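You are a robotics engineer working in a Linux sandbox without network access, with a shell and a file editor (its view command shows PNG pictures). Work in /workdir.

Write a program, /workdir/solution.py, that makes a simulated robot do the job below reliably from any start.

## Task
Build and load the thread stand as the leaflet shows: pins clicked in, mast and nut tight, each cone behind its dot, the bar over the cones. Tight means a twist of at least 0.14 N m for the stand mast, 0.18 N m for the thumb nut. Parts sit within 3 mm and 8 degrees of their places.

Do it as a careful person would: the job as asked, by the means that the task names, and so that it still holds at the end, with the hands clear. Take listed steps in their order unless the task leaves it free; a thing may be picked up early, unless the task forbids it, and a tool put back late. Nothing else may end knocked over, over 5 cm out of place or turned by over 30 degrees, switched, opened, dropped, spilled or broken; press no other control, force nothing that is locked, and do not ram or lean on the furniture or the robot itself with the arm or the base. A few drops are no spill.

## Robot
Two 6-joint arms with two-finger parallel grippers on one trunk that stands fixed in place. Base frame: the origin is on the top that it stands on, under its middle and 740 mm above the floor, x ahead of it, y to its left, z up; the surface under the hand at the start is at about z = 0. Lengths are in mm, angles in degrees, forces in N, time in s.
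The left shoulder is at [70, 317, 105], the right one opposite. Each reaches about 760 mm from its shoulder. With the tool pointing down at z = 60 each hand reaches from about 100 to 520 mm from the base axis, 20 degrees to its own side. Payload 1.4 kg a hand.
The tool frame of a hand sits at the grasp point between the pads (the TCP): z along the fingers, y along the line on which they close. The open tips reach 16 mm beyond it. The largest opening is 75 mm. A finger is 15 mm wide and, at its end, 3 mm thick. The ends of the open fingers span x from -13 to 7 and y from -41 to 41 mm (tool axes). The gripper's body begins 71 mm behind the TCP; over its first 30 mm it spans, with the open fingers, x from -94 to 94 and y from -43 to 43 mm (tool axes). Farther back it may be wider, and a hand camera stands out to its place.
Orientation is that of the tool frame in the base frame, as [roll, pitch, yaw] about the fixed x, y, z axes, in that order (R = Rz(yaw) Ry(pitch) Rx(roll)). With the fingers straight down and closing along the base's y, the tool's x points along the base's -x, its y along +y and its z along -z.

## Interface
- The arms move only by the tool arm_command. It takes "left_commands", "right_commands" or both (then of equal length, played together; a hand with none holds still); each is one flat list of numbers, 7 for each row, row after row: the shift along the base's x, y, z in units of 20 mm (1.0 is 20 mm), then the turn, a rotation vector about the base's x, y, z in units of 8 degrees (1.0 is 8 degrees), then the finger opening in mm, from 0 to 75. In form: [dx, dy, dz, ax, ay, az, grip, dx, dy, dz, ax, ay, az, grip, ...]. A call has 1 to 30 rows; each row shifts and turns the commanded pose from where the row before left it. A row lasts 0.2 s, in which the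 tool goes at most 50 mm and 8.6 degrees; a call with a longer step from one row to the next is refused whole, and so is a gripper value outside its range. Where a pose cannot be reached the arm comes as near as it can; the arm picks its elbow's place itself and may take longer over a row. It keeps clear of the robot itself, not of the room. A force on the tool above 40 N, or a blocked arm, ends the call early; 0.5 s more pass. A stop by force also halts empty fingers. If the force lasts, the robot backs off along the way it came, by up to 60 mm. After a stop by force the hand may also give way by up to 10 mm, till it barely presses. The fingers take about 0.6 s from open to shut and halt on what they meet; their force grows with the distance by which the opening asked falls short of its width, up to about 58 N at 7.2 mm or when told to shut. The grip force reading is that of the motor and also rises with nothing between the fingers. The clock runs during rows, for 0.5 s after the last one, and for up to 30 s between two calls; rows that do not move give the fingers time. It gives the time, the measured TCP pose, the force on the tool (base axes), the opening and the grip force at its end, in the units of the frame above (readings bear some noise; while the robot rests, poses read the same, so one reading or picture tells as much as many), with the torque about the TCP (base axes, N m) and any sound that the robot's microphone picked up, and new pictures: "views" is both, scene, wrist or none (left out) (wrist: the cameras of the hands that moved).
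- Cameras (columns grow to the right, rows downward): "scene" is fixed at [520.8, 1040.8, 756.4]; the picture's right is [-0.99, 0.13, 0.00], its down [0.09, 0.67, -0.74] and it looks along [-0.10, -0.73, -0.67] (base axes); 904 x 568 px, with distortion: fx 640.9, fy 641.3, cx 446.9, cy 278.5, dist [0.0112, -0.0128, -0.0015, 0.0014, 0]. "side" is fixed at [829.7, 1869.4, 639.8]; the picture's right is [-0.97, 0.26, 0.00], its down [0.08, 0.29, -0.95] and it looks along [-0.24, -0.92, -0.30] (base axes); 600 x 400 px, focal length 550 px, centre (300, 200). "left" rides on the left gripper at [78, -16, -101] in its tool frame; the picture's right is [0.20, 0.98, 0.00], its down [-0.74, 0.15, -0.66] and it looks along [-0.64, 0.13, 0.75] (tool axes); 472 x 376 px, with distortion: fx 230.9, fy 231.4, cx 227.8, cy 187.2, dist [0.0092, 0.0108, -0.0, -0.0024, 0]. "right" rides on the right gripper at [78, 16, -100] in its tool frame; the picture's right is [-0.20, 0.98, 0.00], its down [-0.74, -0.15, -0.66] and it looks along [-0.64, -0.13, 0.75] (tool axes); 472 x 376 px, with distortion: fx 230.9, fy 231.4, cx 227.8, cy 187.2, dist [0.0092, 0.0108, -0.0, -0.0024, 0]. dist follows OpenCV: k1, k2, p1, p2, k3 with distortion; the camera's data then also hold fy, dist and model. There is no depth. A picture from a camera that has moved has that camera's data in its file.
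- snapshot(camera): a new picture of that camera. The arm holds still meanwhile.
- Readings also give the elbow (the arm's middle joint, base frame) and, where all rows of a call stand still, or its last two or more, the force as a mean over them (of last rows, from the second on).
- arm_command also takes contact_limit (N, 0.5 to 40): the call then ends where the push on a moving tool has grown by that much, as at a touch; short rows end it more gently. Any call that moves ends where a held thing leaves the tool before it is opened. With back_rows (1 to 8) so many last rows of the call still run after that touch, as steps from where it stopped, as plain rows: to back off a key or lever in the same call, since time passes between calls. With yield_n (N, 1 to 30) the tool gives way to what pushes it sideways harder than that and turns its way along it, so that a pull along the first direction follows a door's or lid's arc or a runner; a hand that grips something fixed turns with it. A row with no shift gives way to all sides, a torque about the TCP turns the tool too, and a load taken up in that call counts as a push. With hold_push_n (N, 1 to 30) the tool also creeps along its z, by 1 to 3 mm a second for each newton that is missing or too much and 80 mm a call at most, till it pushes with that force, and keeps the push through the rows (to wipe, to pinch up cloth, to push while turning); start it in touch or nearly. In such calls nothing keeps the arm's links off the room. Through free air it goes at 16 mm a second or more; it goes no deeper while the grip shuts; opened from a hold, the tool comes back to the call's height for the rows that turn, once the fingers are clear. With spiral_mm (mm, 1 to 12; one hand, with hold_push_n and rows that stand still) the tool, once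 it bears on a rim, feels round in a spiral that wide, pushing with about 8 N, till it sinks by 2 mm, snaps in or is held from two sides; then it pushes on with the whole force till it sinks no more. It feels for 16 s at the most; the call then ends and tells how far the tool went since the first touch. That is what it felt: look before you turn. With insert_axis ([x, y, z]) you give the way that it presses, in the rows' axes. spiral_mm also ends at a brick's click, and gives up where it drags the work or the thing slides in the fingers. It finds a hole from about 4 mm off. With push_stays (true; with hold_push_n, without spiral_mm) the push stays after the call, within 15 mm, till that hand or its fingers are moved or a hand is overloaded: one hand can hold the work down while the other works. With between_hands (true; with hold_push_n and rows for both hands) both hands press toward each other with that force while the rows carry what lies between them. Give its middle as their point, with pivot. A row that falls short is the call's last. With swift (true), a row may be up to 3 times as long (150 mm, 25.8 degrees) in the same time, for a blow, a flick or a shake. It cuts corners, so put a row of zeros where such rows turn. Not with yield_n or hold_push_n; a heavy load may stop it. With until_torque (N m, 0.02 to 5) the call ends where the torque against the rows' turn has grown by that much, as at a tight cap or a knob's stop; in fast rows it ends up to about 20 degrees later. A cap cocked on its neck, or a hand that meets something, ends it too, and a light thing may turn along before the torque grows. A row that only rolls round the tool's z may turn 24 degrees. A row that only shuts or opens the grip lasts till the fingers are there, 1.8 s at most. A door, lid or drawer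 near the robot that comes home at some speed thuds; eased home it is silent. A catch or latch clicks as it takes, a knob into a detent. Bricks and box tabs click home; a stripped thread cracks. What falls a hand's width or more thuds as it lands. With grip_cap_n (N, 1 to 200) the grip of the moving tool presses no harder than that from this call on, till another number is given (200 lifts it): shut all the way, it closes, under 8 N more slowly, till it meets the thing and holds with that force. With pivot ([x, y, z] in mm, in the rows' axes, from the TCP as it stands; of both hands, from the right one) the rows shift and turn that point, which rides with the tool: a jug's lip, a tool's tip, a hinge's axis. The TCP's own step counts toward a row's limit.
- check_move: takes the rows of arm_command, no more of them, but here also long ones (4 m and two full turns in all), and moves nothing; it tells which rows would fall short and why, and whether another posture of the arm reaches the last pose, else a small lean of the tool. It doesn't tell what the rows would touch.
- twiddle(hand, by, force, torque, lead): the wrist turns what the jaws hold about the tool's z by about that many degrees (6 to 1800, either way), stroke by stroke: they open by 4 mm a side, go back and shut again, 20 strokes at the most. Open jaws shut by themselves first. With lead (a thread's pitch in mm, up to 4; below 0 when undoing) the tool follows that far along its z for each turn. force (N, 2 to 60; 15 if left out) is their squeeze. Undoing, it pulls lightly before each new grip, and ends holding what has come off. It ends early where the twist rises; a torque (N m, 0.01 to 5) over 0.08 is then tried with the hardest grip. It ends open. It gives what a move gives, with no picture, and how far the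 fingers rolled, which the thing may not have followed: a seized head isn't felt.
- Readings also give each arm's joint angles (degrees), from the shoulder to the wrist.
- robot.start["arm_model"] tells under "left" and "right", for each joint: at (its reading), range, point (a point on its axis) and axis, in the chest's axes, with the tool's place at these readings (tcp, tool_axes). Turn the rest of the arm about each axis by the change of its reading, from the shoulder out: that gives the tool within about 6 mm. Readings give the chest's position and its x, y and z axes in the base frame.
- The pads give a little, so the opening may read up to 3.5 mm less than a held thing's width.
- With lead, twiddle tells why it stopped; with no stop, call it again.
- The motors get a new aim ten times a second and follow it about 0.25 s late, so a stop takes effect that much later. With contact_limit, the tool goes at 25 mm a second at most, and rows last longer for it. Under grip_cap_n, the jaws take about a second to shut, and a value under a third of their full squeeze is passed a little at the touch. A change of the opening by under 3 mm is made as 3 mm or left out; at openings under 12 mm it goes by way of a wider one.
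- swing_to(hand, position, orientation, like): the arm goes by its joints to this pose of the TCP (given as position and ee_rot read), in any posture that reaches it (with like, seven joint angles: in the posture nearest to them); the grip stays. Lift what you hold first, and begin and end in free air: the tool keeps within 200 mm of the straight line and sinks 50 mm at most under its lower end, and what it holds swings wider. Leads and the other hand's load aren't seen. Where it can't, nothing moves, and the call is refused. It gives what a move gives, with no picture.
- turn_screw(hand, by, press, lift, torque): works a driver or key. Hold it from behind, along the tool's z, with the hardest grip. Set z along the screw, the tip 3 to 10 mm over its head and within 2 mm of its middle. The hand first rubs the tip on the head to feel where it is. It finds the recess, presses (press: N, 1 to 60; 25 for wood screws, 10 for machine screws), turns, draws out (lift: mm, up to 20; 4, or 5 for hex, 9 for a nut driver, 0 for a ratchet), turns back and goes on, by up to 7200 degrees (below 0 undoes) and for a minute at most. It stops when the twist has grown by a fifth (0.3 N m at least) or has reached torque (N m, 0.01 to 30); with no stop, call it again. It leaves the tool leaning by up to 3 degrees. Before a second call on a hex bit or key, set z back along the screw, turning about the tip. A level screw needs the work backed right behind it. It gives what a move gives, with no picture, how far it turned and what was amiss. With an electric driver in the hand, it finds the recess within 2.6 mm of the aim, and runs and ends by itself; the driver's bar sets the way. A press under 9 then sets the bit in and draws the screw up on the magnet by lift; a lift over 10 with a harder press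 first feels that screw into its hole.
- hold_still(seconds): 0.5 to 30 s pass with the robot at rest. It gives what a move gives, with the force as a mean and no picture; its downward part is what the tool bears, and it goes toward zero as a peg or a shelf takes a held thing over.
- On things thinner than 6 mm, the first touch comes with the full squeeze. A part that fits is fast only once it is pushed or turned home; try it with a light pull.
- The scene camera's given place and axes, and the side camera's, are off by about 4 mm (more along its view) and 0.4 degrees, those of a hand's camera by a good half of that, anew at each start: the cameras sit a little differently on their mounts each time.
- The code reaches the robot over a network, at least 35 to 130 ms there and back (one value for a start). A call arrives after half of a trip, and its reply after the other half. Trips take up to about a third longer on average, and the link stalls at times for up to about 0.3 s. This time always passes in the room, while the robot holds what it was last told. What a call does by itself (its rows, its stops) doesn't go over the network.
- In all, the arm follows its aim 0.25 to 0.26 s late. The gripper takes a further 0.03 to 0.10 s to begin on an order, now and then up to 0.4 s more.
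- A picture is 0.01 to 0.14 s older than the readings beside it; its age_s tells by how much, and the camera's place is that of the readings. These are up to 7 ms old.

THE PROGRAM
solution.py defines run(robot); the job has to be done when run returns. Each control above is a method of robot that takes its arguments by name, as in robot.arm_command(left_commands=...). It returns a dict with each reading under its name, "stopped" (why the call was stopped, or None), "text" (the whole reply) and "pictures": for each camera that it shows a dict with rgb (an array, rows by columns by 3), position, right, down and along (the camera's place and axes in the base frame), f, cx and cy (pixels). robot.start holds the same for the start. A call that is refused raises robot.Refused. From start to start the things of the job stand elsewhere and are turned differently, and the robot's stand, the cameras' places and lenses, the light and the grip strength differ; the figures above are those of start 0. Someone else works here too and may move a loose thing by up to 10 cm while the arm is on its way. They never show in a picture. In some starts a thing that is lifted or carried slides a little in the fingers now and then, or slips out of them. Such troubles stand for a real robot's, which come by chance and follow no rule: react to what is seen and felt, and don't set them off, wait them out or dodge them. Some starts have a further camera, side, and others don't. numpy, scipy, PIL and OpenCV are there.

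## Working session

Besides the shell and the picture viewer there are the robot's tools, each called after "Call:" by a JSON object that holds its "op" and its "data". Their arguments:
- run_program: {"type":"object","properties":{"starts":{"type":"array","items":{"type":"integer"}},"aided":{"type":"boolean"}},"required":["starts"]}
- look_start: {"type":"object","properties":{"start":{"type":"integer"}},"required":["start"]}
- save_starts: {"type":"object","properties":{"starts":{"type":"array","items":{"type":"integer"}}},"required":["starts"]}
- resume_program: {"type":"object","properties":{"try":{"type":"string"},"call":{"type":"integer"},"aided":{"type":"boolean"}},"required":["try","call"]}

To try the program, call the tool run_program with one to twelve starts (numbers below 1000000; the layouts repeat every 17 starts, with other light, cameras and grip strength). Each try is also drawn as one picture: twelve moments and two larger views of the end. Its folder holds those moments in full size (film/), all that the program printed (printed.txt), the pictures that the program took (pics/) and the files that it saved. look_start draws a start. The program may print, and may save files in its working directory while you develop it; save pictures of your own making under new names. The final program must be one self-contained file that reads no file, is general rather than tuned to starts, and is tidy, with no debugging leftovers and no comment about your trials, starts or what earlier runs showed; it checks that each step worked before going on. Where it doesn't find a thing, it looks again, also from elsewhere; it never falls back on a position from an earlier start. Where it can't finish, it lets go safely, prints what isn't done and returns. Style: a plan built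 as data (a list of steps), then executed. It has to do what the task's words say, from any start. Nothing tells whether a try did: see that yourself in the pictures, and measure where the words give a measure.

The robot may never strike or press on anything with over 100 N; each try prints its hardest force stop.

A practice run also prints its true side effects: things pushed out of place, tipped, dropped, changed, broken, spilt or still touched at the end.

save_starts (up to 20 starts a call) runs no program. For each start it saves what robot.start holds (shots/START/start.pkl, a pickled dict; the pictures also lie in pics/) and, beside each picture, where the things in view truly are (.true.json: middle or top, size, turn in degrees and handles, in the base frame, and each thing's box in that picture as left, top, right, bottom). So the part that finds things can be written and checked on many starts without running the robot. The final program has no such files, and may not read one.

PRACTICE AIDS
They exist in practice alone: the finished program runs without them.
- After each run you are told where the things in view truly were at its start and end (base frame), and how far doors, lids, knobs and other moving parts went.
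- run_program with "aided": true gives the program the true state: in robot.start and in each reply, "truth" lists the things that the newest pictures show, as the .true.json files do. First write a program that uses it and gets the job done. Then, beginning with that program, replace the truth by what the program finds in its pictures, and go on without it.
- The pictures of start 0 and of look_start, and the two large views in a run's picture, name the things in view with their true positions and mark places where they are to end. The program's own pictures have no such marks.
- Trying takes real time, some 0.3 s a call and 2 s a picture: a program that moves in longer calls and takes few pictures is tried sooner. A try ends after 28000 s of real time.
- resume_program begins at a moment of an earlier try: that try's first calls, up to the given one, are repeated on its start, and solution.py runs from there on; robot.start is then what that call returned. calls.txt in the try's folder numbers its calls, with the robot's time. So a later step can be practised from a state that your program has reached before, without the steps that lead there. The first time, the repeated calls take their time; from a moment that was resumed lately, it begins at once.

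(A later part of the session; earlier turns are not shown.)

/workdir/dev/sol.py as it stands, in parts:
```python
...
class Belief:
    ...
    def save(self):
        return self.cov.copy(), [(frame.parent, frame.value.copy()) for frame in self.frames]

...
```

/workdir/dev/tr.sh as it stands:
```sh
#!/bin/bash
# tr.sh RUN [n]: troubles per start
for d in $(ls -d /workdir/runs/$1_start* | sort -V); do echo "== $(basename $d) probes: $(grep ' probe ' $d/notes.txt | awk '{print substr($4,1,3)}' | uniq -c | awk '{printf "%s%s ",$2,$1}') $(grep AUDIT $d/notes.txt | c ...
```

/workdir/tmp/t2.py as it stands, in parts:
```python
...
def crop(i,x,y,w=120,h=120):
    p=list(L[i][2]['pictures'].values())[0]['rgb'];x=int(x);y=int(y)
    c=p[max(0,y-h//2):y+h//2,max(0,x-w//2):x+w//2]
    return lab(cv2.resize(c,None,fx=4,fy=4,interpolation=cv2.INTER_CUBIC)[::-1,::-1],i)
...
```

Call:
{"op": "run_program", "data": {"starts": [43,53,54,55,56,57,58,59,60,61,62,63]}}

```text
start 43: the program ran to its end; ended at 1083 s after 724 calls; force stops 0; side effects: none; picture: runs/027_start43/film.png
truly, at the start (base frame, mm): cone holder middle [170.0, -14.0, 20.0], turned 32.0 degrees; overlock cone middle [440.0, -399.0, 54.0], turned -106.0 degrees; cone holder middle [503.0, 288.0, 20.0], turned 1.0 degrees; overlock cone middle [346.0, -378.0, 54.0], turned 100.0 degrees; cone holder middle [547.0, 112.0, 20.0], turned 16.0 degrees; overlock cone middle [537.0, -492.0, 54.0], turned -104.0 degrees; cone holder middle [453.0, 207.0, 20.0], turned -122.0 degrees; overlock cone middle [352.0, -527.0, 54.0], turned -128.0 degrees; guide bar middle [259.0, -350.0, 5.0], turned -89.0 degrees; pin cushion middle [378.0, 78.0, 17.0], turned -32.0 degrees; spool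 pin middle [268.0, 106.0, 51.0], turned -84.0 degrees; spool pin middle [274.0, 58.0, 51.0], turned -84.0 degrees; spool pin middle [279.0, 10.0, 51.0], turned -84.0 degrees; spool pin middle [285.0, -37.0, 51.0], turned -84.0 degrees; stand mast middle [291.0, -93.0, 103.0], turned -84.0 degrees; thumb nut middle [277.0, -159.0, 9.0], turned -115.0 degrees
truly, at the end (base frame, mm): cone holder middle [438.0, -286.0, 50.0], turned -39.0 degrees; overlock cone middle [438.0, -15.0, 88.0], turned -55.0 degrees; cone holder middle [439.0, -15.0, 50.0], turned -39.0 degrees; overlock cone middle [439.0, -92.0, 88.0], turned 160.0 degrees; cone holder middle [438.0, -92.0, 50.0], turned -37.0 degrees; overlock cone middle [438.0, -209.0, 88.0], turned -45.0 degrees; cone holder middle [439.0, -208.0, 50.0], turned -132.0 degrees; overlock cone middle [437.0, -285.0, 88.0], turned -88.0 degrees; guide bar middle [438.0, -150.0, 200.0], turned 90.0 degrees; pin cushion middle [384.0, -149.0, 33.0], turned -52.0 degrees; spool pin middle [438.0, -285.0, 57.0], turned -141.0 degrees; spool pin middle [438.0, -92.0, 57.0], turned -100.0 degrees; spool pin middle [438.0, -208.0, 57.0], turned 169.0 degrees; spool pin middle [438.0, -15.0, 57.0], turned -68.0 degrees; stand mast middle [438.0, -150.0, 123.0], turned -100.0 degrees; thumb nut middle [438.0, -150.0, 214.0], turned -179.0 degrees
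The thread stand is built and loaded.

start 53: the program ran to its end; ended at 1220 s after 779 calls; force stops 0; side effects: none; picture: runs/027_start53/film.png
truly, at the start (base frame, mm): cone holder middle [163.0, 63.0, 20.0], turned 41.0 degrees; overlock cone middle [443.0, -399.0, 54.0], turned -102.0 degrees; cone holder middle [376.0, 267.0, 20.0], turned -22.0 degrees; overlock cone middle [338.0, -405.0, 54.0], turned -117.0 degrees; cone holder middle [538.0, 300.0, 20.0], turned -117.0 degrees; overlock cone middle [470.0, -503.0, 54.0], turned -56.0 degrees; cone holder middle [472.0, 124.0, 20.0], turned -67.0 degrees; overlock cone middle [379.0, -496.0, 54.0], turned -75.0 degrees; guide bar middle [253.0, -398.0, 5.0], turned -99.0 degrees; pin cushion middle [194.0, 163.0, 17.0], turned 149.0 degrees; spool pin middle [313.0, 143.0, 51.0], turned -101.0 degrees; spool pin middle [304.0, 96.0, 51.0], turned -101.0 degrees; spool pin middle [295.0, 49.0, 51.0], turned -101.0 degrees; spool pin middle [287.0, 2.0, 51.0], turned -101.0 degrees; stand mast middle [276.0, -53.0, 103.0], turned -101.0 degrees; thumb nut middle [315.0, -142.0, 9.0], turned -124.0 degrees
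truly, at the end (base frame, mm): cone holder middle [437.0, -285.0, 50.0], turned -37.0 degrees; overlock cone middle [440.0, -15.0, 88.0], turned -37.0 degrees; cone holder middle [439.0, -92.0, 50.0], turned -81.0 degrees; overlock cone middle [439.0, -92.0, 88.0], turned -57.0 degrees; cone holder middle [438.0, -15.0, 50.0], turned -154.0 degrees; overlock cone middle [438.0, -209.0, 88.0], turned 14.0 degrees; cone holder middle [439.0, -208.0, 50.0], turned -43.0 degrees; overlock cone middle [438.0, -285.0, 88.0], turned -45.0 degrees; guide bar middle [438.0, -150.0, 200.0], turned 90.0 degrees; pin cushion middle [384.0, -150.0, 33.0], turned 89.0 degrees; spool pin middle [438.0, -15.0, 57.0], turned -110.0 degrees; spool pin middle [438.0, -285.0, 57.0], turned -160.0 degrees; spool pin middle [438.0, -208.0, 57.0], turned 141.0 degrees; spool pin middle [438.0, -92.0, 57.0], turned -101.0 degrees; stand mast middle [438.0, -150.0, 123.0], turned -130.0 degrees; thumb nut middle [438.0, -150.0, 214.0], turned -177.0 degrees
The thread stand is built and loaded.

start 54: the program ran to its end; ended at 1128 s after 727 calls; force stops 0; side effects: none; picture: runs/027_start54/film.png
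truly, at the start (base frame, mm): cone holder middle [305.0, 410.0, 20.0], turned 8.0 degrees; overlock cone middle [466.0, -304.0, 54.0], turned -100.0 degrees; cone holder middle [290.0, 301.0, 20.0], turned 11.0 degrees; overlock cone middle [357.0, -273.0, 54.0], turned -92.0 degrees; cone holder middle [477.0, 321.0, 20.0], turned -105.0 degrees; overlock cone middle [515.0, -409.0, 54.0], turned -90.0 degrees; cone holder middle [486.0, 204.0, 20.0], turned 158.0 degrees; overlock cone middle [403.0, -417.0, 54.0], turned 41.0 degrees; guide bar middle [231.0, -255.0, 5.0], turned -100.0 degrees; pin cushion middle [310.0, 201.0, 17.0], turned 125.0 degrees; spool pin middle [230.0, 197.0, 51.0], turned -93.0 degrees; spool pin middle [227.0, 150.0, 51.0], turned -93.0 degrees; spool pin middle [224.0, 102.0, 51.0], turned -93.0 degrees; spool pin middle [221.0, 54.0, 51.0], turned -93.0 degrees; stand mast middle [218.0, -2.0, 103.0], turned -93.0 degrees; thumb nut middle [305.0, -99.0, 9.0], turned -102.0 degrees
truly, at the end (base frame, mm): cone holder middle [438.0, -186.0, 50.0], turned -53.0 degrees; overlock cone middle [439.0, 86.0, 88.0], turned -50.0 degrees; cone holder middle [437.0, -108.0, 50.0], turned -48.0 degrees; overlock cone middle [438.0, 8.0, 88.0], turned -72.0 degrees; cone holder middle [438.0, 8.0, 50.0], turned -177.0 degrees; overlock cone middle [438.0, -109.0, 88.0], turned 0.0 degrees; cone holder middle [438.0, 86.0, 50.0], turned 139.0 degrees; overlock cone middle [437.0, -185.0, 88.0], turned 82.0 degrees; guide bar middle [438.0, -50.0, 200.0], turned -89.0 degrees; pin cushion middle [383.0, -50.0, 33.0], turned 136.0 degrees; spool pin middle [438.0, 85.0, 57.0], turned -101.0 degrees; spool pin middle [438.0, -185.0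, 57.0], turned -140.0 degrees; spool pin middle [438.0, 8.0, 57.0], turned -120.0 degrees; spool pin middle [438.0, -108.0, 57.0], turned 150.0 degrees; stand mast middle [438.0, -50.0, 123.0], turned -130.0 degrees; thumb nut middle [438.0, -50.0, 214.0], turned -158.0 degrees
The thread stand is built and loaded.

start 55: the program ran to its end; ended at 1116 s after 732 calls; force stops 0; side effects: none; picture: runs/027_start55/film.png
truly, at the start (base frame, mm): cone holder middle [141.0, -79.0, 20.0], turned 170.0 degrees; overlock cone middle [486.0, -364.0, 54.0], turned -94.0 degrees; cone holder middle [437.0, 373.0, 20.0], turned 42.0 degrees; overlock cone middle [359.0, -351.0, 54.0], turned -101.0 degrees; cone holder middle [619.0, 176.0, 20.0], turned 57.0 degrees; overlock cone middle [486.0, -487.0, 54.0], turned -73.0 degrees; cone holder middle [158.0, 258.0, 20.0], turned -123.0 degrees; overlock cone middle [393.0, -452.0, 54.0], turned -98.0 degrees; guide bar middle [250.0, -306.0, 5.0], turned -95.0 degrees; pin cushion middle [411.0, 188.0, 17.0], turned 138.0 degrees; spool pin middle [280.0, 212.0, 51.0], turned -85.0 degrees; spool pin middle [284.0, 164.0, 51.0], turned -85.0 degrees; spool pin middle [288.0, 116.0, 51.0], turned -85.0 degrees; spool pin middle [292.0, 69.0, 51.0], turned -85.0 degrees; stand mast middle [297.0, 13.0, 103.0], turned -85.0 degrees; thumb nut middle [316.0, -55.0, 9.0], turned -64.0 degrees
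truly, at the end (base frame, mm): cone holder middle [438.0, -235.0, 50.0], turned 109.0 degrees; overlock cone middle [438.0, 34.0, 88.0], turned -44.0 degrees; cone holder middle [438.0, 35.0, 50.0], turned 3.0 degrees; overlock cone middle [438.0, -41.0, 88.0], turned -11.0 degrees; cone holder middle [438.0, -42.0, 50.0], turned -2.0 degrees; overlock cone middle [437.0, -158.0, 88.0], turned 36.0 degrees; cone holder middle [438.0, -158.0, 50.0], turned 86.0 degrees; overlock cone middle [438.0, -235.0, 88.0], turned -68.0 degrees; guide bar middle [438.0, -100.0, 200.0], turned -90.0 degrees; pin cushion middle [384.0, -100.0, 33.0], turned 68.0 degrees; spool pin middle [438.0, 35.0, 57.0], turned -103.0 degrees; spool pin middle [438.0, -235.0, 57.0], turned -141.0 degrees; spool pin middle [438.0, -42.0, 57.0], turned -120.0 degrees; spool pin middle [438.0, -158.0, 57.0], turned 169.0 degrees; stand mast middle [438.0, -100.0, 123.0], turned -110.0 degrees; thumb nut middle [438.0, -100.0, 214.0], turned -119.0 degrees
The thread stand is built and loaded.

start 56: the program ran to its end; ended at 1088 s after 700 calls; force stops 0; side effects: none; picture: runs/027_start56/film.png
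truly, at the start (base frame, mm): cone holder middle [169.0, -78.0, 20.0], turned 17.0 degrees; overlock cone middle [569.0, -320.0, 54.0], turned -79.0 degrees; cone holder middle [218.0, 361.0, 20.0], turned 58.0 degrees; overlock cone middle [388.0, -347.0, 54.0], turned -101.0 degrees; cone holder middle [422.0, 201.0, 20.0], turned 60.0 degrees; overlock cone middle [460.0, -487.0, 54.0], turned -125.0 degrees; cone holder middle [371.0, 302.0, 20.0], turned 164.0 degrees; overlock cone middle [339.0, -455.0, 54.0], turned -106.0 degrees; guide bar middle [233.0, -324.0, 5.0], turned -85.0 degrees; pin cushion middle [206.0, 103.0, 17.0], turned -180.0 degrees; spool pin middle [295.0, 196.0, 51.0], turned -96.0 degrees; spool pin middle [290.0, 149.0, 51.0], turned -96.0 degrees; spool pin middle [285.0, 101.0, 51.0], turned -96.0 degrees; spool pin middle [279.0, 53.0, 51.0], turned -96.0 degrees; stand mast middle [273.0, -3.0, 103.0], turned -96.0 degrees; thumb nut middle [265.0, -98.0, 9.0], turned -80.0 degrees
truly, at the end (base frame, mm): cone holder middle [437.0, -235.0, 50.0], turned -44.0 degrees; overlock cone middle [439.0, 34.0, 88.0], turned -39.0 degrees; cone holder middle [439.0, 35.0, 50.0], turned -21.0 degrees; overlock cone middle [438.0, -42.0, 88.0], turned -82.0 degrees; cone holder middle [438.0, -158.0, 50.0], turned 60.0 degrees; overlock cone middle [437.0, -159.0, 88.0], turned -26.0 degrees; cone holder middle [438.0, -43.0, 50.0], turned 93.0 degrees; overlock cone middle [439.0, -235.0, 88.0], turned -66.0 degrees; guide bar middle [438.0, -100.0, 200.0], turned 90.0 degrees; pin cushion middle [384.0, -100.0, 33.0], turned 119.0 degrees; spool pin middle [438.0, 35.0, 57.0], turned -114.0 degrees; spool pin middle [438.0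, -235.0, 57.0], turned -153.0 degrees; spool pin middle [438.0, -42.0, 57.0], turned -100.0 degrees; spool pin middle [438.0, -158.0, 57.0], turned 150.0 degrees; stand mast middle [438.0, -100.0, 123.0], turned -120.0 degrees; thumb nut middle [438.0, -100.0, 214.0], turned -129.0 degrees
The thread stand is built and loaded.

start 57: the program ran to its end; ended at 1256 s after 820 calls; force stops 0; side effects: none; picture: runs/027_start57/film.png
truly, at the start (base frame, mm): cone holder middle [419.0, 292.0, 20.0], turned -39.0 degrees; overlock cone middle [546.0, -251.0, 54.0], turned -72.0 degrees; cone holder middle [451.0, 402.0, 20.0], turned -113.0 degrees; overlock cone middle [344.0, -224.0, 54.0], turned -101.0 degrees; cone holder middle [518.0, 318.0, 20.0], turned 176.0 degrees; overlock cone middle [581.0, -357.0, 54.0], turned 34.0 degrees; cone holder middle [318.0, 442.0, 20.0], turned -102.0 degrees; overlock cone middle [396.0, -378.0, 54.0], turned 159.0 degrees; guide bar middle [257.0, -223.0, 5.0], turned -88.0 degrees; pin cushion middle [236.0, 309.0, 17.0], turned -133.0 degrees; spool pin middle [149.0, 165.0, 51.0], turned -80.0 degrees; spool pin middle [157.0, 118.0, 51.0], turned -80.0 degrees; spool pin middle [166.0, 71.0, 51.0], turned -80.0 degrees; spool pin middle [175.0, 23.0, 51.0], turned -80.0 degrees; stand mast middle [185.0, -32.0, 103.0], turned -80.0 degrees; thumb nut middle [315.0, -97.0, 9.0], turned 172.0 degrees
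truly, at the end (base frame, mm): cone holder middle [438.0, 58.0, 50.0], turned -109.0 degrees; overlock cone middle [439.0, 136.0, 88.0], turned -31.0 degrees; cone holder middle [439.0, -58.0, 50.0], turned -134.0 degrees; overlock cone middle [438.0, 58.0, 88.0], turned -91.0 degrees; cone holder middle [438.0, 135.0, 50.0], turned 161.0 degrees; overlock cone middle [438.0, -58.0, 88.0], turned 124.0 degrees; cone holder middle [437.0, -135.0, 50.0], turned 177.0 degrees; overlock cone middle [438.0, -135.0, 88.0], turned -171.0 degrees; guide bar middle [439.0, 0.0, 200.0], turned -90.0 degrees; pin cushion middle [384.0, -1.0, 33.0], turned 147.0 degrees; spool pin middle [438.0, -58.0, 57.0], turned -81.0 degrees; spool pin middle [438.0, 135.0, 57.0], turned -40.0 degrees; spool pin middle [438.0, -135.0, 57.0], turned -131.0 degrees; spool pin middle [438.0, 58.0, 57.0], turned -97.0 degrees; stand mast middle [438.0, 0.0, 123.0], turned -100.0 degrees; thumb nut middle [438.0, 0.0, 214.0], turned 128.0 degrees
The thread stand is built and loaded.

start 58: the program ran to its end; ended at 1149 s after 740 calls; force stops 0; side effects: none; picture: runs/027_start58/film.png
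truly, at the start (base frame, mm): cone holder middle [347.0, 289.0, 20.0], turned 112.0 degrees; overlock cone middle [447.0, -348.0, 54.0], turned -77.0 degrees; cone holder middle [429.0, 132.0, 20.0], turned 24.0 degrees; overlock cone middle [328.0, -344.0, 54.0], turned -81.0 degrees; cone holder middle [550.0, 182.0, 20.0], turned 151.0 degrees; overlock cone middle [468.0, -442.0, 54.0], turned -108.0 degrees; cone holder middle [642.0, 287.0, 20.0], turned -127.0 degrees; overlock cone middle [375.0, -447.0, 54.0], turned -105.0 degrees; guide bar middle [197.0, -308.0, 5.0], turned -105.0 degrees; pin cushion middle [106.0, 153.0, 17.0], turned 120.0 degrees; spool pin middle [236.0, 199.0, 51.0], turned -82.0 degrees; spool pin middle [242.0, 152.0, 51.0], turned -82.0 degrees; spool pin middle [248.0, 104.0, 51.0], turned -82.0 degrees; spool pin middle [255.0, 57.0, 51.0], turned -82.0 degrees; stand mast middle [262.0, 1.0, 103.0], turned -82.0 degrees; thumb nut middle [310.0, -193.0, 9.0], turned -94.0 degrees
truly, at the end (base frame, mm): cone holder middle [437.0, -158.0, 50.0], turned 64.0 degrees; overlock cone middle [439.0, 35.0, 88.0], turned -37.0 degrees; cone holder middle [437.0, -235.0, 50.0], turned -16.0 degrees; overlock cone middle [438.0, -42.0, 88.0], turned -40.0 degrees; cone holder middle [438.0, 36.0, 50.0], turned 131.0 degrees; overlock cone middle [437.0, -159.0, 88.0], turned -17.0 degrees; cone holder middle [438.0, -42.0, 50.0], turned 164.0 degrees; overlock cone middle [437.0, -235.0, 88.0], turned -74.0 degrees; guide bar middle [437.0, -100.0, 200.0], turned -90.0 degrees; pin cushion middle [384.0, -100.0, 33.0], turned 20.0 degrees; spool pin middle [438.0, 35.0, 57.0], turned -103.0 degrees; spool pin middle [438.0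, -235.0, 57.0], turned -142.0 degrees; spool pin middle [438.0, -42.0, 57.0], turned -100.0 degrees; spool pin middle [438.0, -158.0, 57.0], turned 159.0 degrees; stand mast middle [438.0, -100.0, 123.0], turned -110.0 degrees; thumb nut middle [438.0, -100.0, 214.0], turned -145.0 degrees
The thread stand is built and loaded.

start 59: the program ran to its end; ended at 1216 s after 780 calls; force stops 0; side effects: none; picture: runs/027_start59/film.png
truly, at the start (base frame, mm): cone holder middle [274.0, 147.0, 20.0], turned 1.0 degrees; overlock cone middle [452.0, -244.0, 54.0], turned -85.0 degrees; cone holder middle [413.0, 436.0, 20.0], turned -77.0 degrees; overlock cone middle [345.0, -233.0, 54.0], turned -91.0 degrees; cone holder middle [591.0, 161.0, 20.0], turned -176.0 degrees; overlock cone middle [480.0, -376.0, 54.0], turned -92.0 degrees; cone holder middle [334.0, 328.0, 20.0], turned -54.0 degrees; overlock cone middle [347.0, -360.0, 54.0], turned -67.0 degrees; guide bar middle [252.0, -241.0, 5.0], turned 92.0 degrees; pin cushion middle [440.0, 278.0, 17.0], turned 134.0 degrees; spool pin middle [187.0, 140.0, 51.0], turned -100.0 degrees; spool pin middle [179.0, 93.0, 51.0], turned -100.0 degrees; spool pin middle [171.0, 46.0, 51.0], turned -100.0 degrees; spool pin middle [163.0, -2.0, 51.0], turned -100.0 degrees; stand mast middle [153.0, -57.0, 103.0], turned -100.0 degrees; thumb nut middle [304.0, -27.0, 9.0], turned -80.0 degrees
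truly, at the end (base frame, mm): cone holder middle [438.0, -58.0, 50.0], turned 7.0 degrees; overlock cone middle [438.0, 134.0, 88.0], turned -55.0 degrees; cone holder middle [438.0, -135.0, 50.0], turned -148.0 degrees; overlock cone middle [438.0, 58.0, 88.0], turned -71.0 degrees; cone holder middle [438.0, 58.0, 50.0], turned -177.0 degrees; overlock cone middle [439.0, -58.0, 88.0], turned -12.0 degrees; cone holder middle [438.0, 135.0, 50.0], turned -84.0 degrees; overlock cone middle [437.0, -135.0, 88.0], turned -37.0 degrees; guide bar middle [438.0, 1.0, 200.0], turned 89.0 degrees; pin cushion middle [384.0, 1.0, 33.0], turned 127.0 degrees; spool pin middle [438.0, -135.0, 57.0], turned -151.0 degrees; spool pin middle [438.0, 58.0, 57.0], turned -109.0 degrees; spool pin middle [438.0, 135.0, 57.0], turned -49.0 degrees; stand mast middle [438.0, 0.0, 123.0], turned -60.0 degrees; thumb nut middle [438.0, 0.0, 214.0], turned -103.0 degrees; thread stand leaflet middle [611.0, -110.0, 133.0], turned -90.0 degrees
The thread stand is built and loaded.

start 60: the program ran to its end; ended at 1136 s after 747 calls; force stops 0; side effects: none; picture: runs/027_start60/film.png
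truly, at the start (base frame, mm): cone holder middle [170.0, -14.0, 20.0], turned 32.0 degrees; overlock cone middle [440.0, -399.0, 54.0], turned -106.0 degrees; cone holder middle [503.0, 288.0, 20.0], turned 1.0 degrees; overlock cone middle [346.0, -378.0, 54.0], turned 100.0 degrees; cone holder middle [547.0, 112.0, 20.0], turned 16.0 degrees; overlock cone middle [537.0, -492.0, 54.0], turned -104.0 degrees; cone holder middle [453.0, 207.0, 20.0], turned -122.0 degrees; overlock cone middle [352.0, -527.0, 54.0], turned -128.0 degrees; guide bar middle [259.0, -350.0, 5.0], turned -89.0 degrees; pin cushion middle [378.0, 78.0, 17.0], turned -32.0 degrees; spool pin middle [268.0, 106.0, 51.0], turned -84.0 degrees; spool pin middle [274.0, 58.0, 51.0], turned -84.0 degrees; spool pin middle [279.0, 10.0, 51.0], turned -84.0 degrees; spool pin middle [285.0, -37.0, 51.0], turned -84.0 degrees; stand mast middle [291.0, -93.0, 103.0], turned -84.0 degrees; thumb nut middle [277.0, -159.0, 9.0], turned -115.0 degrees
truly, at the end (base frame, mm): cone holder middle [439.0, -285.0, 50.0], turned -38.0 degrees; overlock cone middle [438.0, -15.0, 88.0], turned -56.0 degrees; cone holder middle [439.0, -15.0, 50.0], turned -39.0 degrees; overlock cone middle [438.0, -92.0, 88.0], turned 139.0 degrees; cone holder middle [438.0, -92.0, 50.0], turned -36.0 degrees; overlock cone middle [438.0, -207.0, 88.0], turned -44.0 degrees; cone holder middle [438.0, -208.0, 50.0], turned -133.0 degrees; overlock cone middle [438.0, -285.0, 88.0], turned -88.0 degrees; guide bar middle [439.0, -151.0, 200.0], turned 90.0 degrees; pin cushion middle [384.0, -149.0, 33.0], turned -52.0 degrees; spool pin middle [438.0, -92.0, 57.0], turned -101.0 degrees; spool pin middle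 [438.0, -208.0, 57.0], turned 169.0 degrees; spool pin middle [438.0, -15.0, 57.0], turned -71.0 degrees; stand mast middle [438.0, -150.0, 123.0], turned -100.0 degrees; thumb nut middle [438.0, -150.0, 214.0], turned 138.0 degrees; stand base middle [420.0, -150.0, 21.0], turned -90.0 degrees
The thread stand is built and loaded.

start 61: the program ran to its end; ended at 1263 s after 834 calls; force stops 0; side effects: none; picture: runs/027_start61/film.png
truly, at the start (base frame, mm): cone holder middle [164.0, 106.0, 20.0], turned 168.0 degrees; overlock cone middle [449.0, -395.0, 54.0], turned -135.0 degrees; cone holder middle [421.0, 93.0, 20.0], turned 31.0 degrees; overlock cone middle [358.0, -389.0, 54.0], turned -83.0 degrees; cone holder middle [176.0, -10.0, 20.0], turned 148.0 degrees; overlock cone middle [539.0, -473.0, 54.0], turned -87.0 degrees; cone holder middle [443.0, 279.0, 20.0], turned -125.0 degrees; overlock cone middle [346.0, -503.0, 54.0], turned -140.0 degrees; guide bar middle [169.0, -280.0, 5.0], turned -87.0 degrees; pin cushion middle [429.0, 171.0, 17.0], turned -87.0 degrees; spool pin middle [265.0, 100.0, 51.0], turned -90.0 degrees; spool pin middle [265.0, 52.0, 51.0], turned -90.0 degrees; spool pin middle [265.0, 4.0, 51.0], turned -90.0 degrees; spool pin middle [265.0, -44.0, 51.0], turned -90.0 degrees; stand mast middle [265.0, -100.0, 103.0], turned -90.0 degrees; thumb nut middle [254.0, -250.0, 9.0], turned -111.0 degrees
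truly, at the end (base frame, mm): cone holder middle [438.0, -285.0, 50.0], turned 98.0 degrees; overlock cone middle [438.0, -16.0, 88.0], turned -84.0 degrees; cone holder middle [438.0, -209.0, 50.0], turned 53.0 degrees; overlock cone middle [438.0, -92.0, 88.0], turned -43.0 degrees; cone holder middle [438.0, -92.0, 50.0], turned 137.0 degrees; overlock cone middle [438.0, -210.0, 88.0], turned -18.0 degrees; cone holder middle [437.0, -15.0, 50.0], turned -166.0 degrees; overlock cone middle [438.0, -285.0, 88.0], turned -121.0 degrees; guide bar middle [438.0, -151.0, 200.0], turned -90.0 degrees; pin cushion middle [384.0, -150.0, 33.0], turned -117.0 degrees; spool pin middle [438.0, -208.0, 57.0], turned 138.0 degrees; spool pin middle [438.0, -92.0, 57.0], turned -101.0 degrees; spool pin middle [438.0, -15.0, 57.0], turned -69.0 degrees; stand mast middle [438.0, -150.0, 123.0], turned -110.0 degrees; thumb nut middle [438.0, -150.0, 214.0], turned -180.0 degrees; stand base middle [420.0, -150.0, 21.0], turned -90.0 degrees
The thread stand is built and loaded.

start 62: the program ran to its end; ended at 1052 s after 689 calls; force stops 0; side effects: none; picture: runs/027_start62/film.png
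truly, at the start (base frame, mm): cone holder middle [139.0, -9.0, 20.0], turned -107.0 degrees; overlock cone middle [459.0, -437.0, 54.0], turned -81.0 degrees; cone holder middle [415.0, 279.0, 20.0], turned -31.0 degrees; overlock cone middle [373.0, -445.0, 54.0], turned -91.0 degrees; cone holder middle [450.0, 74.0, 20.0], turned -97.0 degrees; overlock cone middle [577.0, -529.0, 54.0], turned -122.0 degrees; cone holder middle [171.0, 178.0, 20.0], turned -169.0 degrees; overlock cone middle [365.0, -528.0, 54.0], turned -58.0 degrees; guide bar middle [276.0, -410.0, 5.0], turned -95.0 degrees; pin cushion middle [430.0, 164.0, 17.0], turned -172.0 degrees; spool pin middle [272.0, 93.0, 51.0], turned -80.0 degrees; spool pin middle [280.0, 45.0, 51.0], turned -80.0 degrees; spool pin middle [289.0, -2.0, 51.0], turned -80.0 degrees; spool pin middle [297.0, -49.0, 51.0], turned -80.0 degrees; stand mast middle [307.0, -104.0, 103.0], turned -80.0 degrees; thumb nut middle [311.0, -179.0, 9.0], turned -120.0 degrees
truly, at the end (base frame, mm): cone holder middle [438.0, -258.0, 50.0], turned 132.0 degrees; overlock cone middle [438.0, -65.0, 88.0], turned -32.0 degrees; cone holder middle [438.0, -64.0, 50.0], turned -82.0 degrees; overlock cone middle [437.0, -142.0, 88.0], turned -11.0 degrees; cone holder middle [439.0, -335.0, 50.0], turned -149.0 degrees; overlock cone middle [439.0, -258.0, 88.0], turned -52.0 degrees; cone holder middle [438.0, -142.0, 50.0], turned 170.0 degrees; overlock cone middle [438.0, -334.0, 88.0], turned -18.0 degrees; guide bar middle [438.0, -200.0, 200.0], turned 91.0 degrees; pin cushion middle [385.0, -200.0, 33.0], turned 147.0 degrees; spool pin middle [438.0, -142.0, 57.0], turned -80.0 degrees; spool pin middle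 [438.0, -258.0, 57.0], turned 167.0 degrees; spool pin middle [438.0, -335.0, 57.0], turned -129.0 degrees; spool pin middle [438.0, -65.0, 57.0], turned -80.0 degrees; stand mast middle [438.0, -200.0, 123.0], turned -100.0 degrees; thumb nut middle [438.0, -200.0, 214.0], turned 177.0 degrees
The thread stand is built and loaded.

start 63: the program ran to its end; ended at 1210 s after 768 calls; force stops 0; side effects: none; picture: runs/027_start63/film.png
truly, at the start (base frame, mm): cone holder middle [69.0, 91.0, 20.0], turned 38.0 degrees; overlock cone middle [481.0, -337.0, 54.0], turned -123.0 degrees; cone holder middle [356.0, 317.0, 20.0], turned 63.0 degrees; overlock cone middle [327.0, -326.0, 54.0], turned -97.0 degrees; cone holder middle [437.0, 181.0, 20.0], turned 75.0 degrees; overlock cone middle [467.0, -457.0, 54.0], turned -82.0 degrees; cone holder middle [572.0, 247.0, 20.0], turned -132.0 degrees; overlock cone middle [359.0, -431.0, 54.0], turned 77.0 degrees; guide bar middle [163.0, -243.0, 5.0], turned -85.0 degrees; pin cushion middle [209.0, 233.0, 17.0], turned 67.0 degrees; spool pin middle [294.0, 137.0, 51.0], turned -89.0 degrees; spool pin middle [296.0, 89.0, 51.0], turned -89.0 degrees; spool pin middle [297.0, 41.0, 51.0], turned -89.0 degrees; spool pin middle [298.0, -7.0, 51.0], turned -89.0 degrees; stand mast middle [299.0, -63.0, 103.0], turned -89.0 degrees; thumb nut middle [276.0, -173.0, 9.0], turned -90.0 degrees
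truly, at the end (base frame, mm): cone holder middle [437.0, -235.0, 50.0], turned 39.0 degrees; overlock cone middle [438.0, 35.0, 88.0], turned -83.0 degrees; cone holder middle [438.0, -42.0, 50.0], turned -6.0 degrees; overlock cone middle [439.0, -41.0, 88.0], turned -6.0 degrees; cone holder middle [438.0, -158.0, 50.0], turned 75.0 degrees; overlock cone middle [438.0, -158.0, 88.0], turned 29.0 degrees; cone holder middle [438.0, 35.0, 50.0], turned -152.0 degrees; overlock cone middle [437.0, -235.0, 88.0], turned 107.0 degrees; guide bar middle [438.0, -100.0, 200.0], turned -91.0 degrees; pin cushion middle [384.0, -100.0, 33.0], turned -2.0 degrees; spool pin middle [438.0, 35.0, 57.0], turned -101.0 degrees; spool pin middle [438.0, -235.0, 57.0], turned -141.0 degrees; spool pin middle [438.0, -158.0, 57.0], turned 140.0 degrees; stand mast middle [438.0, -100.0, 123.0], turned -110.0 degrees; thumb nut middle [438.0, -100.0, 214.0], turned -155.0 degrees; stand base middle [420.0, -100.0, 21.0], turned -90.0 degrees
The thread stand is built and loaded.
```

```bash
cd /workdir; dev/tr.sh 027 8 2>&1 | cut -c1-135 | grep -v "SLID"; for s in 53 61; do grep -e ' centre ' -e 'MOUNTED .* cone' runs/027_start$s/notes.txt | cut -c1-90; done; ls runs/027_start53/film | tail -4; python3 - <<'E'
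from PIL import Image
import glob
ims=[Image.open(f'/workdir/runs/027_start{s}/film.png').crop((0,600,640,1000)) for s in (43,53,54,55,56,57,58,59,60,61,62,63)]
M=Image.new('RGB',(640*3,400*4))
for k,im in enumerate(ims): M.paste(im,(640*(k%3),400*(k//3)))
M.save('/workdir/tmp/m.png')
E
```

```text
== 027_start43 probes: mas1 pin4 hol4 con4 bar1 nut1 cus1  AUDIT 0.40
== 027_start53 probes: mas1 pin4 hol4 con4 bar3 nut5 cus1  AUDIT 0.02
#454 t677  stopped in row 5 (right hand): the held thing left the tool; the commanded pose is now the measured one ['stopped in row 5 (
#454 t677 TROUBLE the yellow cone has slipped out of the fingers
#459 t684 FOUND yellow cone 0 P[472.17 -376.19 0.00][-0.00 0.00 -0.00]
== 027_start54 probes: mas1 pin4 hol4 con4 bar2 nut2 cus1  AUDIT 0.51
#314 t467 TROUBLE the holder is not where it was
#319 t474 FOUND holder 0 P[377.54 362.96 -0.04][0.00 0.00 -0.01]
== 027_start55 probes: mas1 pin4 hol4 con4 bar1 nut2 cus1  AUDIT 0.54
== 027_start56 probes: mas1 pin4 hol4 con4 bar1 nut1 cus1  AUDIT 0.58
== 027_start57 probes: mas1 pin5 hol4 con4 bar2 nut2 cus1  AUDIT 0.59
== 027_start58 probes: mas1 pin6 hol4 con4 bar1 nut2 cus1  AUDIT 0.12
== 027_start59 probes: mas2 pin4 hol4 con4 bar2 nut2 cus1  AUDIT -0.69
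== 027_start60 probes: mas1 pin4 hol4 con4 bar4 nut2 cus1  AUDIT 0.49
#542 t758 TROUBLE the nut is not where it was
#550 t768 FOUND nut 1 P[212.20 -130.98 -0.00][-0.00 0.00 -0.00]
== 027_start61 probes: mas1 pin4 hol4 con4 bar1 nut5 cus1  AUDIT -0.04
#510 t723 TROUBLE the blue cone is not where it was
#515 t731 FOUND blue cone 0 P[430.25 -458.79 0.00][-0.00 0.00 0.00]
#793 t1207 TROUBLE the cushion is not where it was
#798 t1214 FOUND cushion 0 P[429.85 171.61 -0.02][0.00 -0.00 0.04]
== 027_start62 probes: mas1 pin4 hol4 con4 bar1 nut1 cus1  AUDIT 1.00
#303 t451 TROUBLE the holder is not where it was
#308 t457 FOUND holder 0 P[388.80 74.90 0.00][-0.00 -0.00 0.02]
== 027_start63 probes: mas1 pin4 hol4 con4 bar1 nut1 cus1  AUDIT -1.09
#397 t606 centre [2.05 -1.78 0.06]
#401 t610 centre [2.85 -0.60 0.09]
#405 t615 centre [0.79 -0.02 0.09]
#409 t620 MOUNTED green cone P[18.54 57.93 33.60][0.09 0.01 -0.00] 59 0.93
#435 t654 centre [-0.18 0.91 0.32]
#439 t658 centre [0.12 -0.85 0.32]
#443 t662 MOUNTED red cone P[17.94 -58.98 33.94][0.09 -0.12 0.00] 67 0.96
#482 t714 centre [-0.00 -0.11 0.33]
#486 t720 MOUNTED yellow cone P[18.96 134.65 34.29][0.06 0.12 0.00] 66 0.98
#509 t747 centre [-0.99 1.44 0.48]
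#513 t752 centre [0.06 0.16 0.52]
#517 t756 MOUNTED blue cone P[18.21 -134.96 34.06][-0.08 -0.21 0.00] 86 0.95
#391 t579 centre [-0.40 -1.16 -0.00]
#395 t584 centre [0.62 -1.72 -0.05]
#399 t588 centre [2.50 -0.80 0.04]
#403 t592 centre [1.99 -1.34 0.01]
#407 t597 centre [2.06 -1.27 0.04]
#411 t602 centre [0.98 -1.05 0.34]
#415 t608 MOUNTED green cone P[18.32 57.72 33.77][0.03 0.02 0.00] 59 1.00
#439 t639 centre [-0.24 1.51 2.13]
#443 t643 centre [1.44 1.13 2.56]
#447 t648 centre [1.71 0.49 3.15]
#451 t652 centre [0.99 1.57 1.88]
#455 t656 centre [1.46 -1.80 2.56]
#459 t660 centre [0.67 2.14 2.11]
#463 t664 centre [1.89 -0.08 2.10]
#467 t668 centre [0.20 -1.86 0.30]
#471 t673 MOUNTED red cone P[18.48 -59.55 33.87][0.15 -0.04 0.00] 70 0.97
#495 t704 centre [-0.71 -1.11 -0.03]
#499 t708 centre [-0.34 -1.10 -0.07]
#503 t713 centre [0.44 -0.67 -0.09]
#507 t718 MOUNTED yellow cone P[18.29 134.42 33.61][0.06 0.04 -0.00] 77 0.97
#539 t760 centre [0.51 0.48 0.23]
#543 t764 MOUNTED blue cone P[18.72 -134.70 33.96][-0.05 -0.15 0.00] 88 0.98
08_817s.png
09_907s.png
10_1175s.png
11_1220s.png
```

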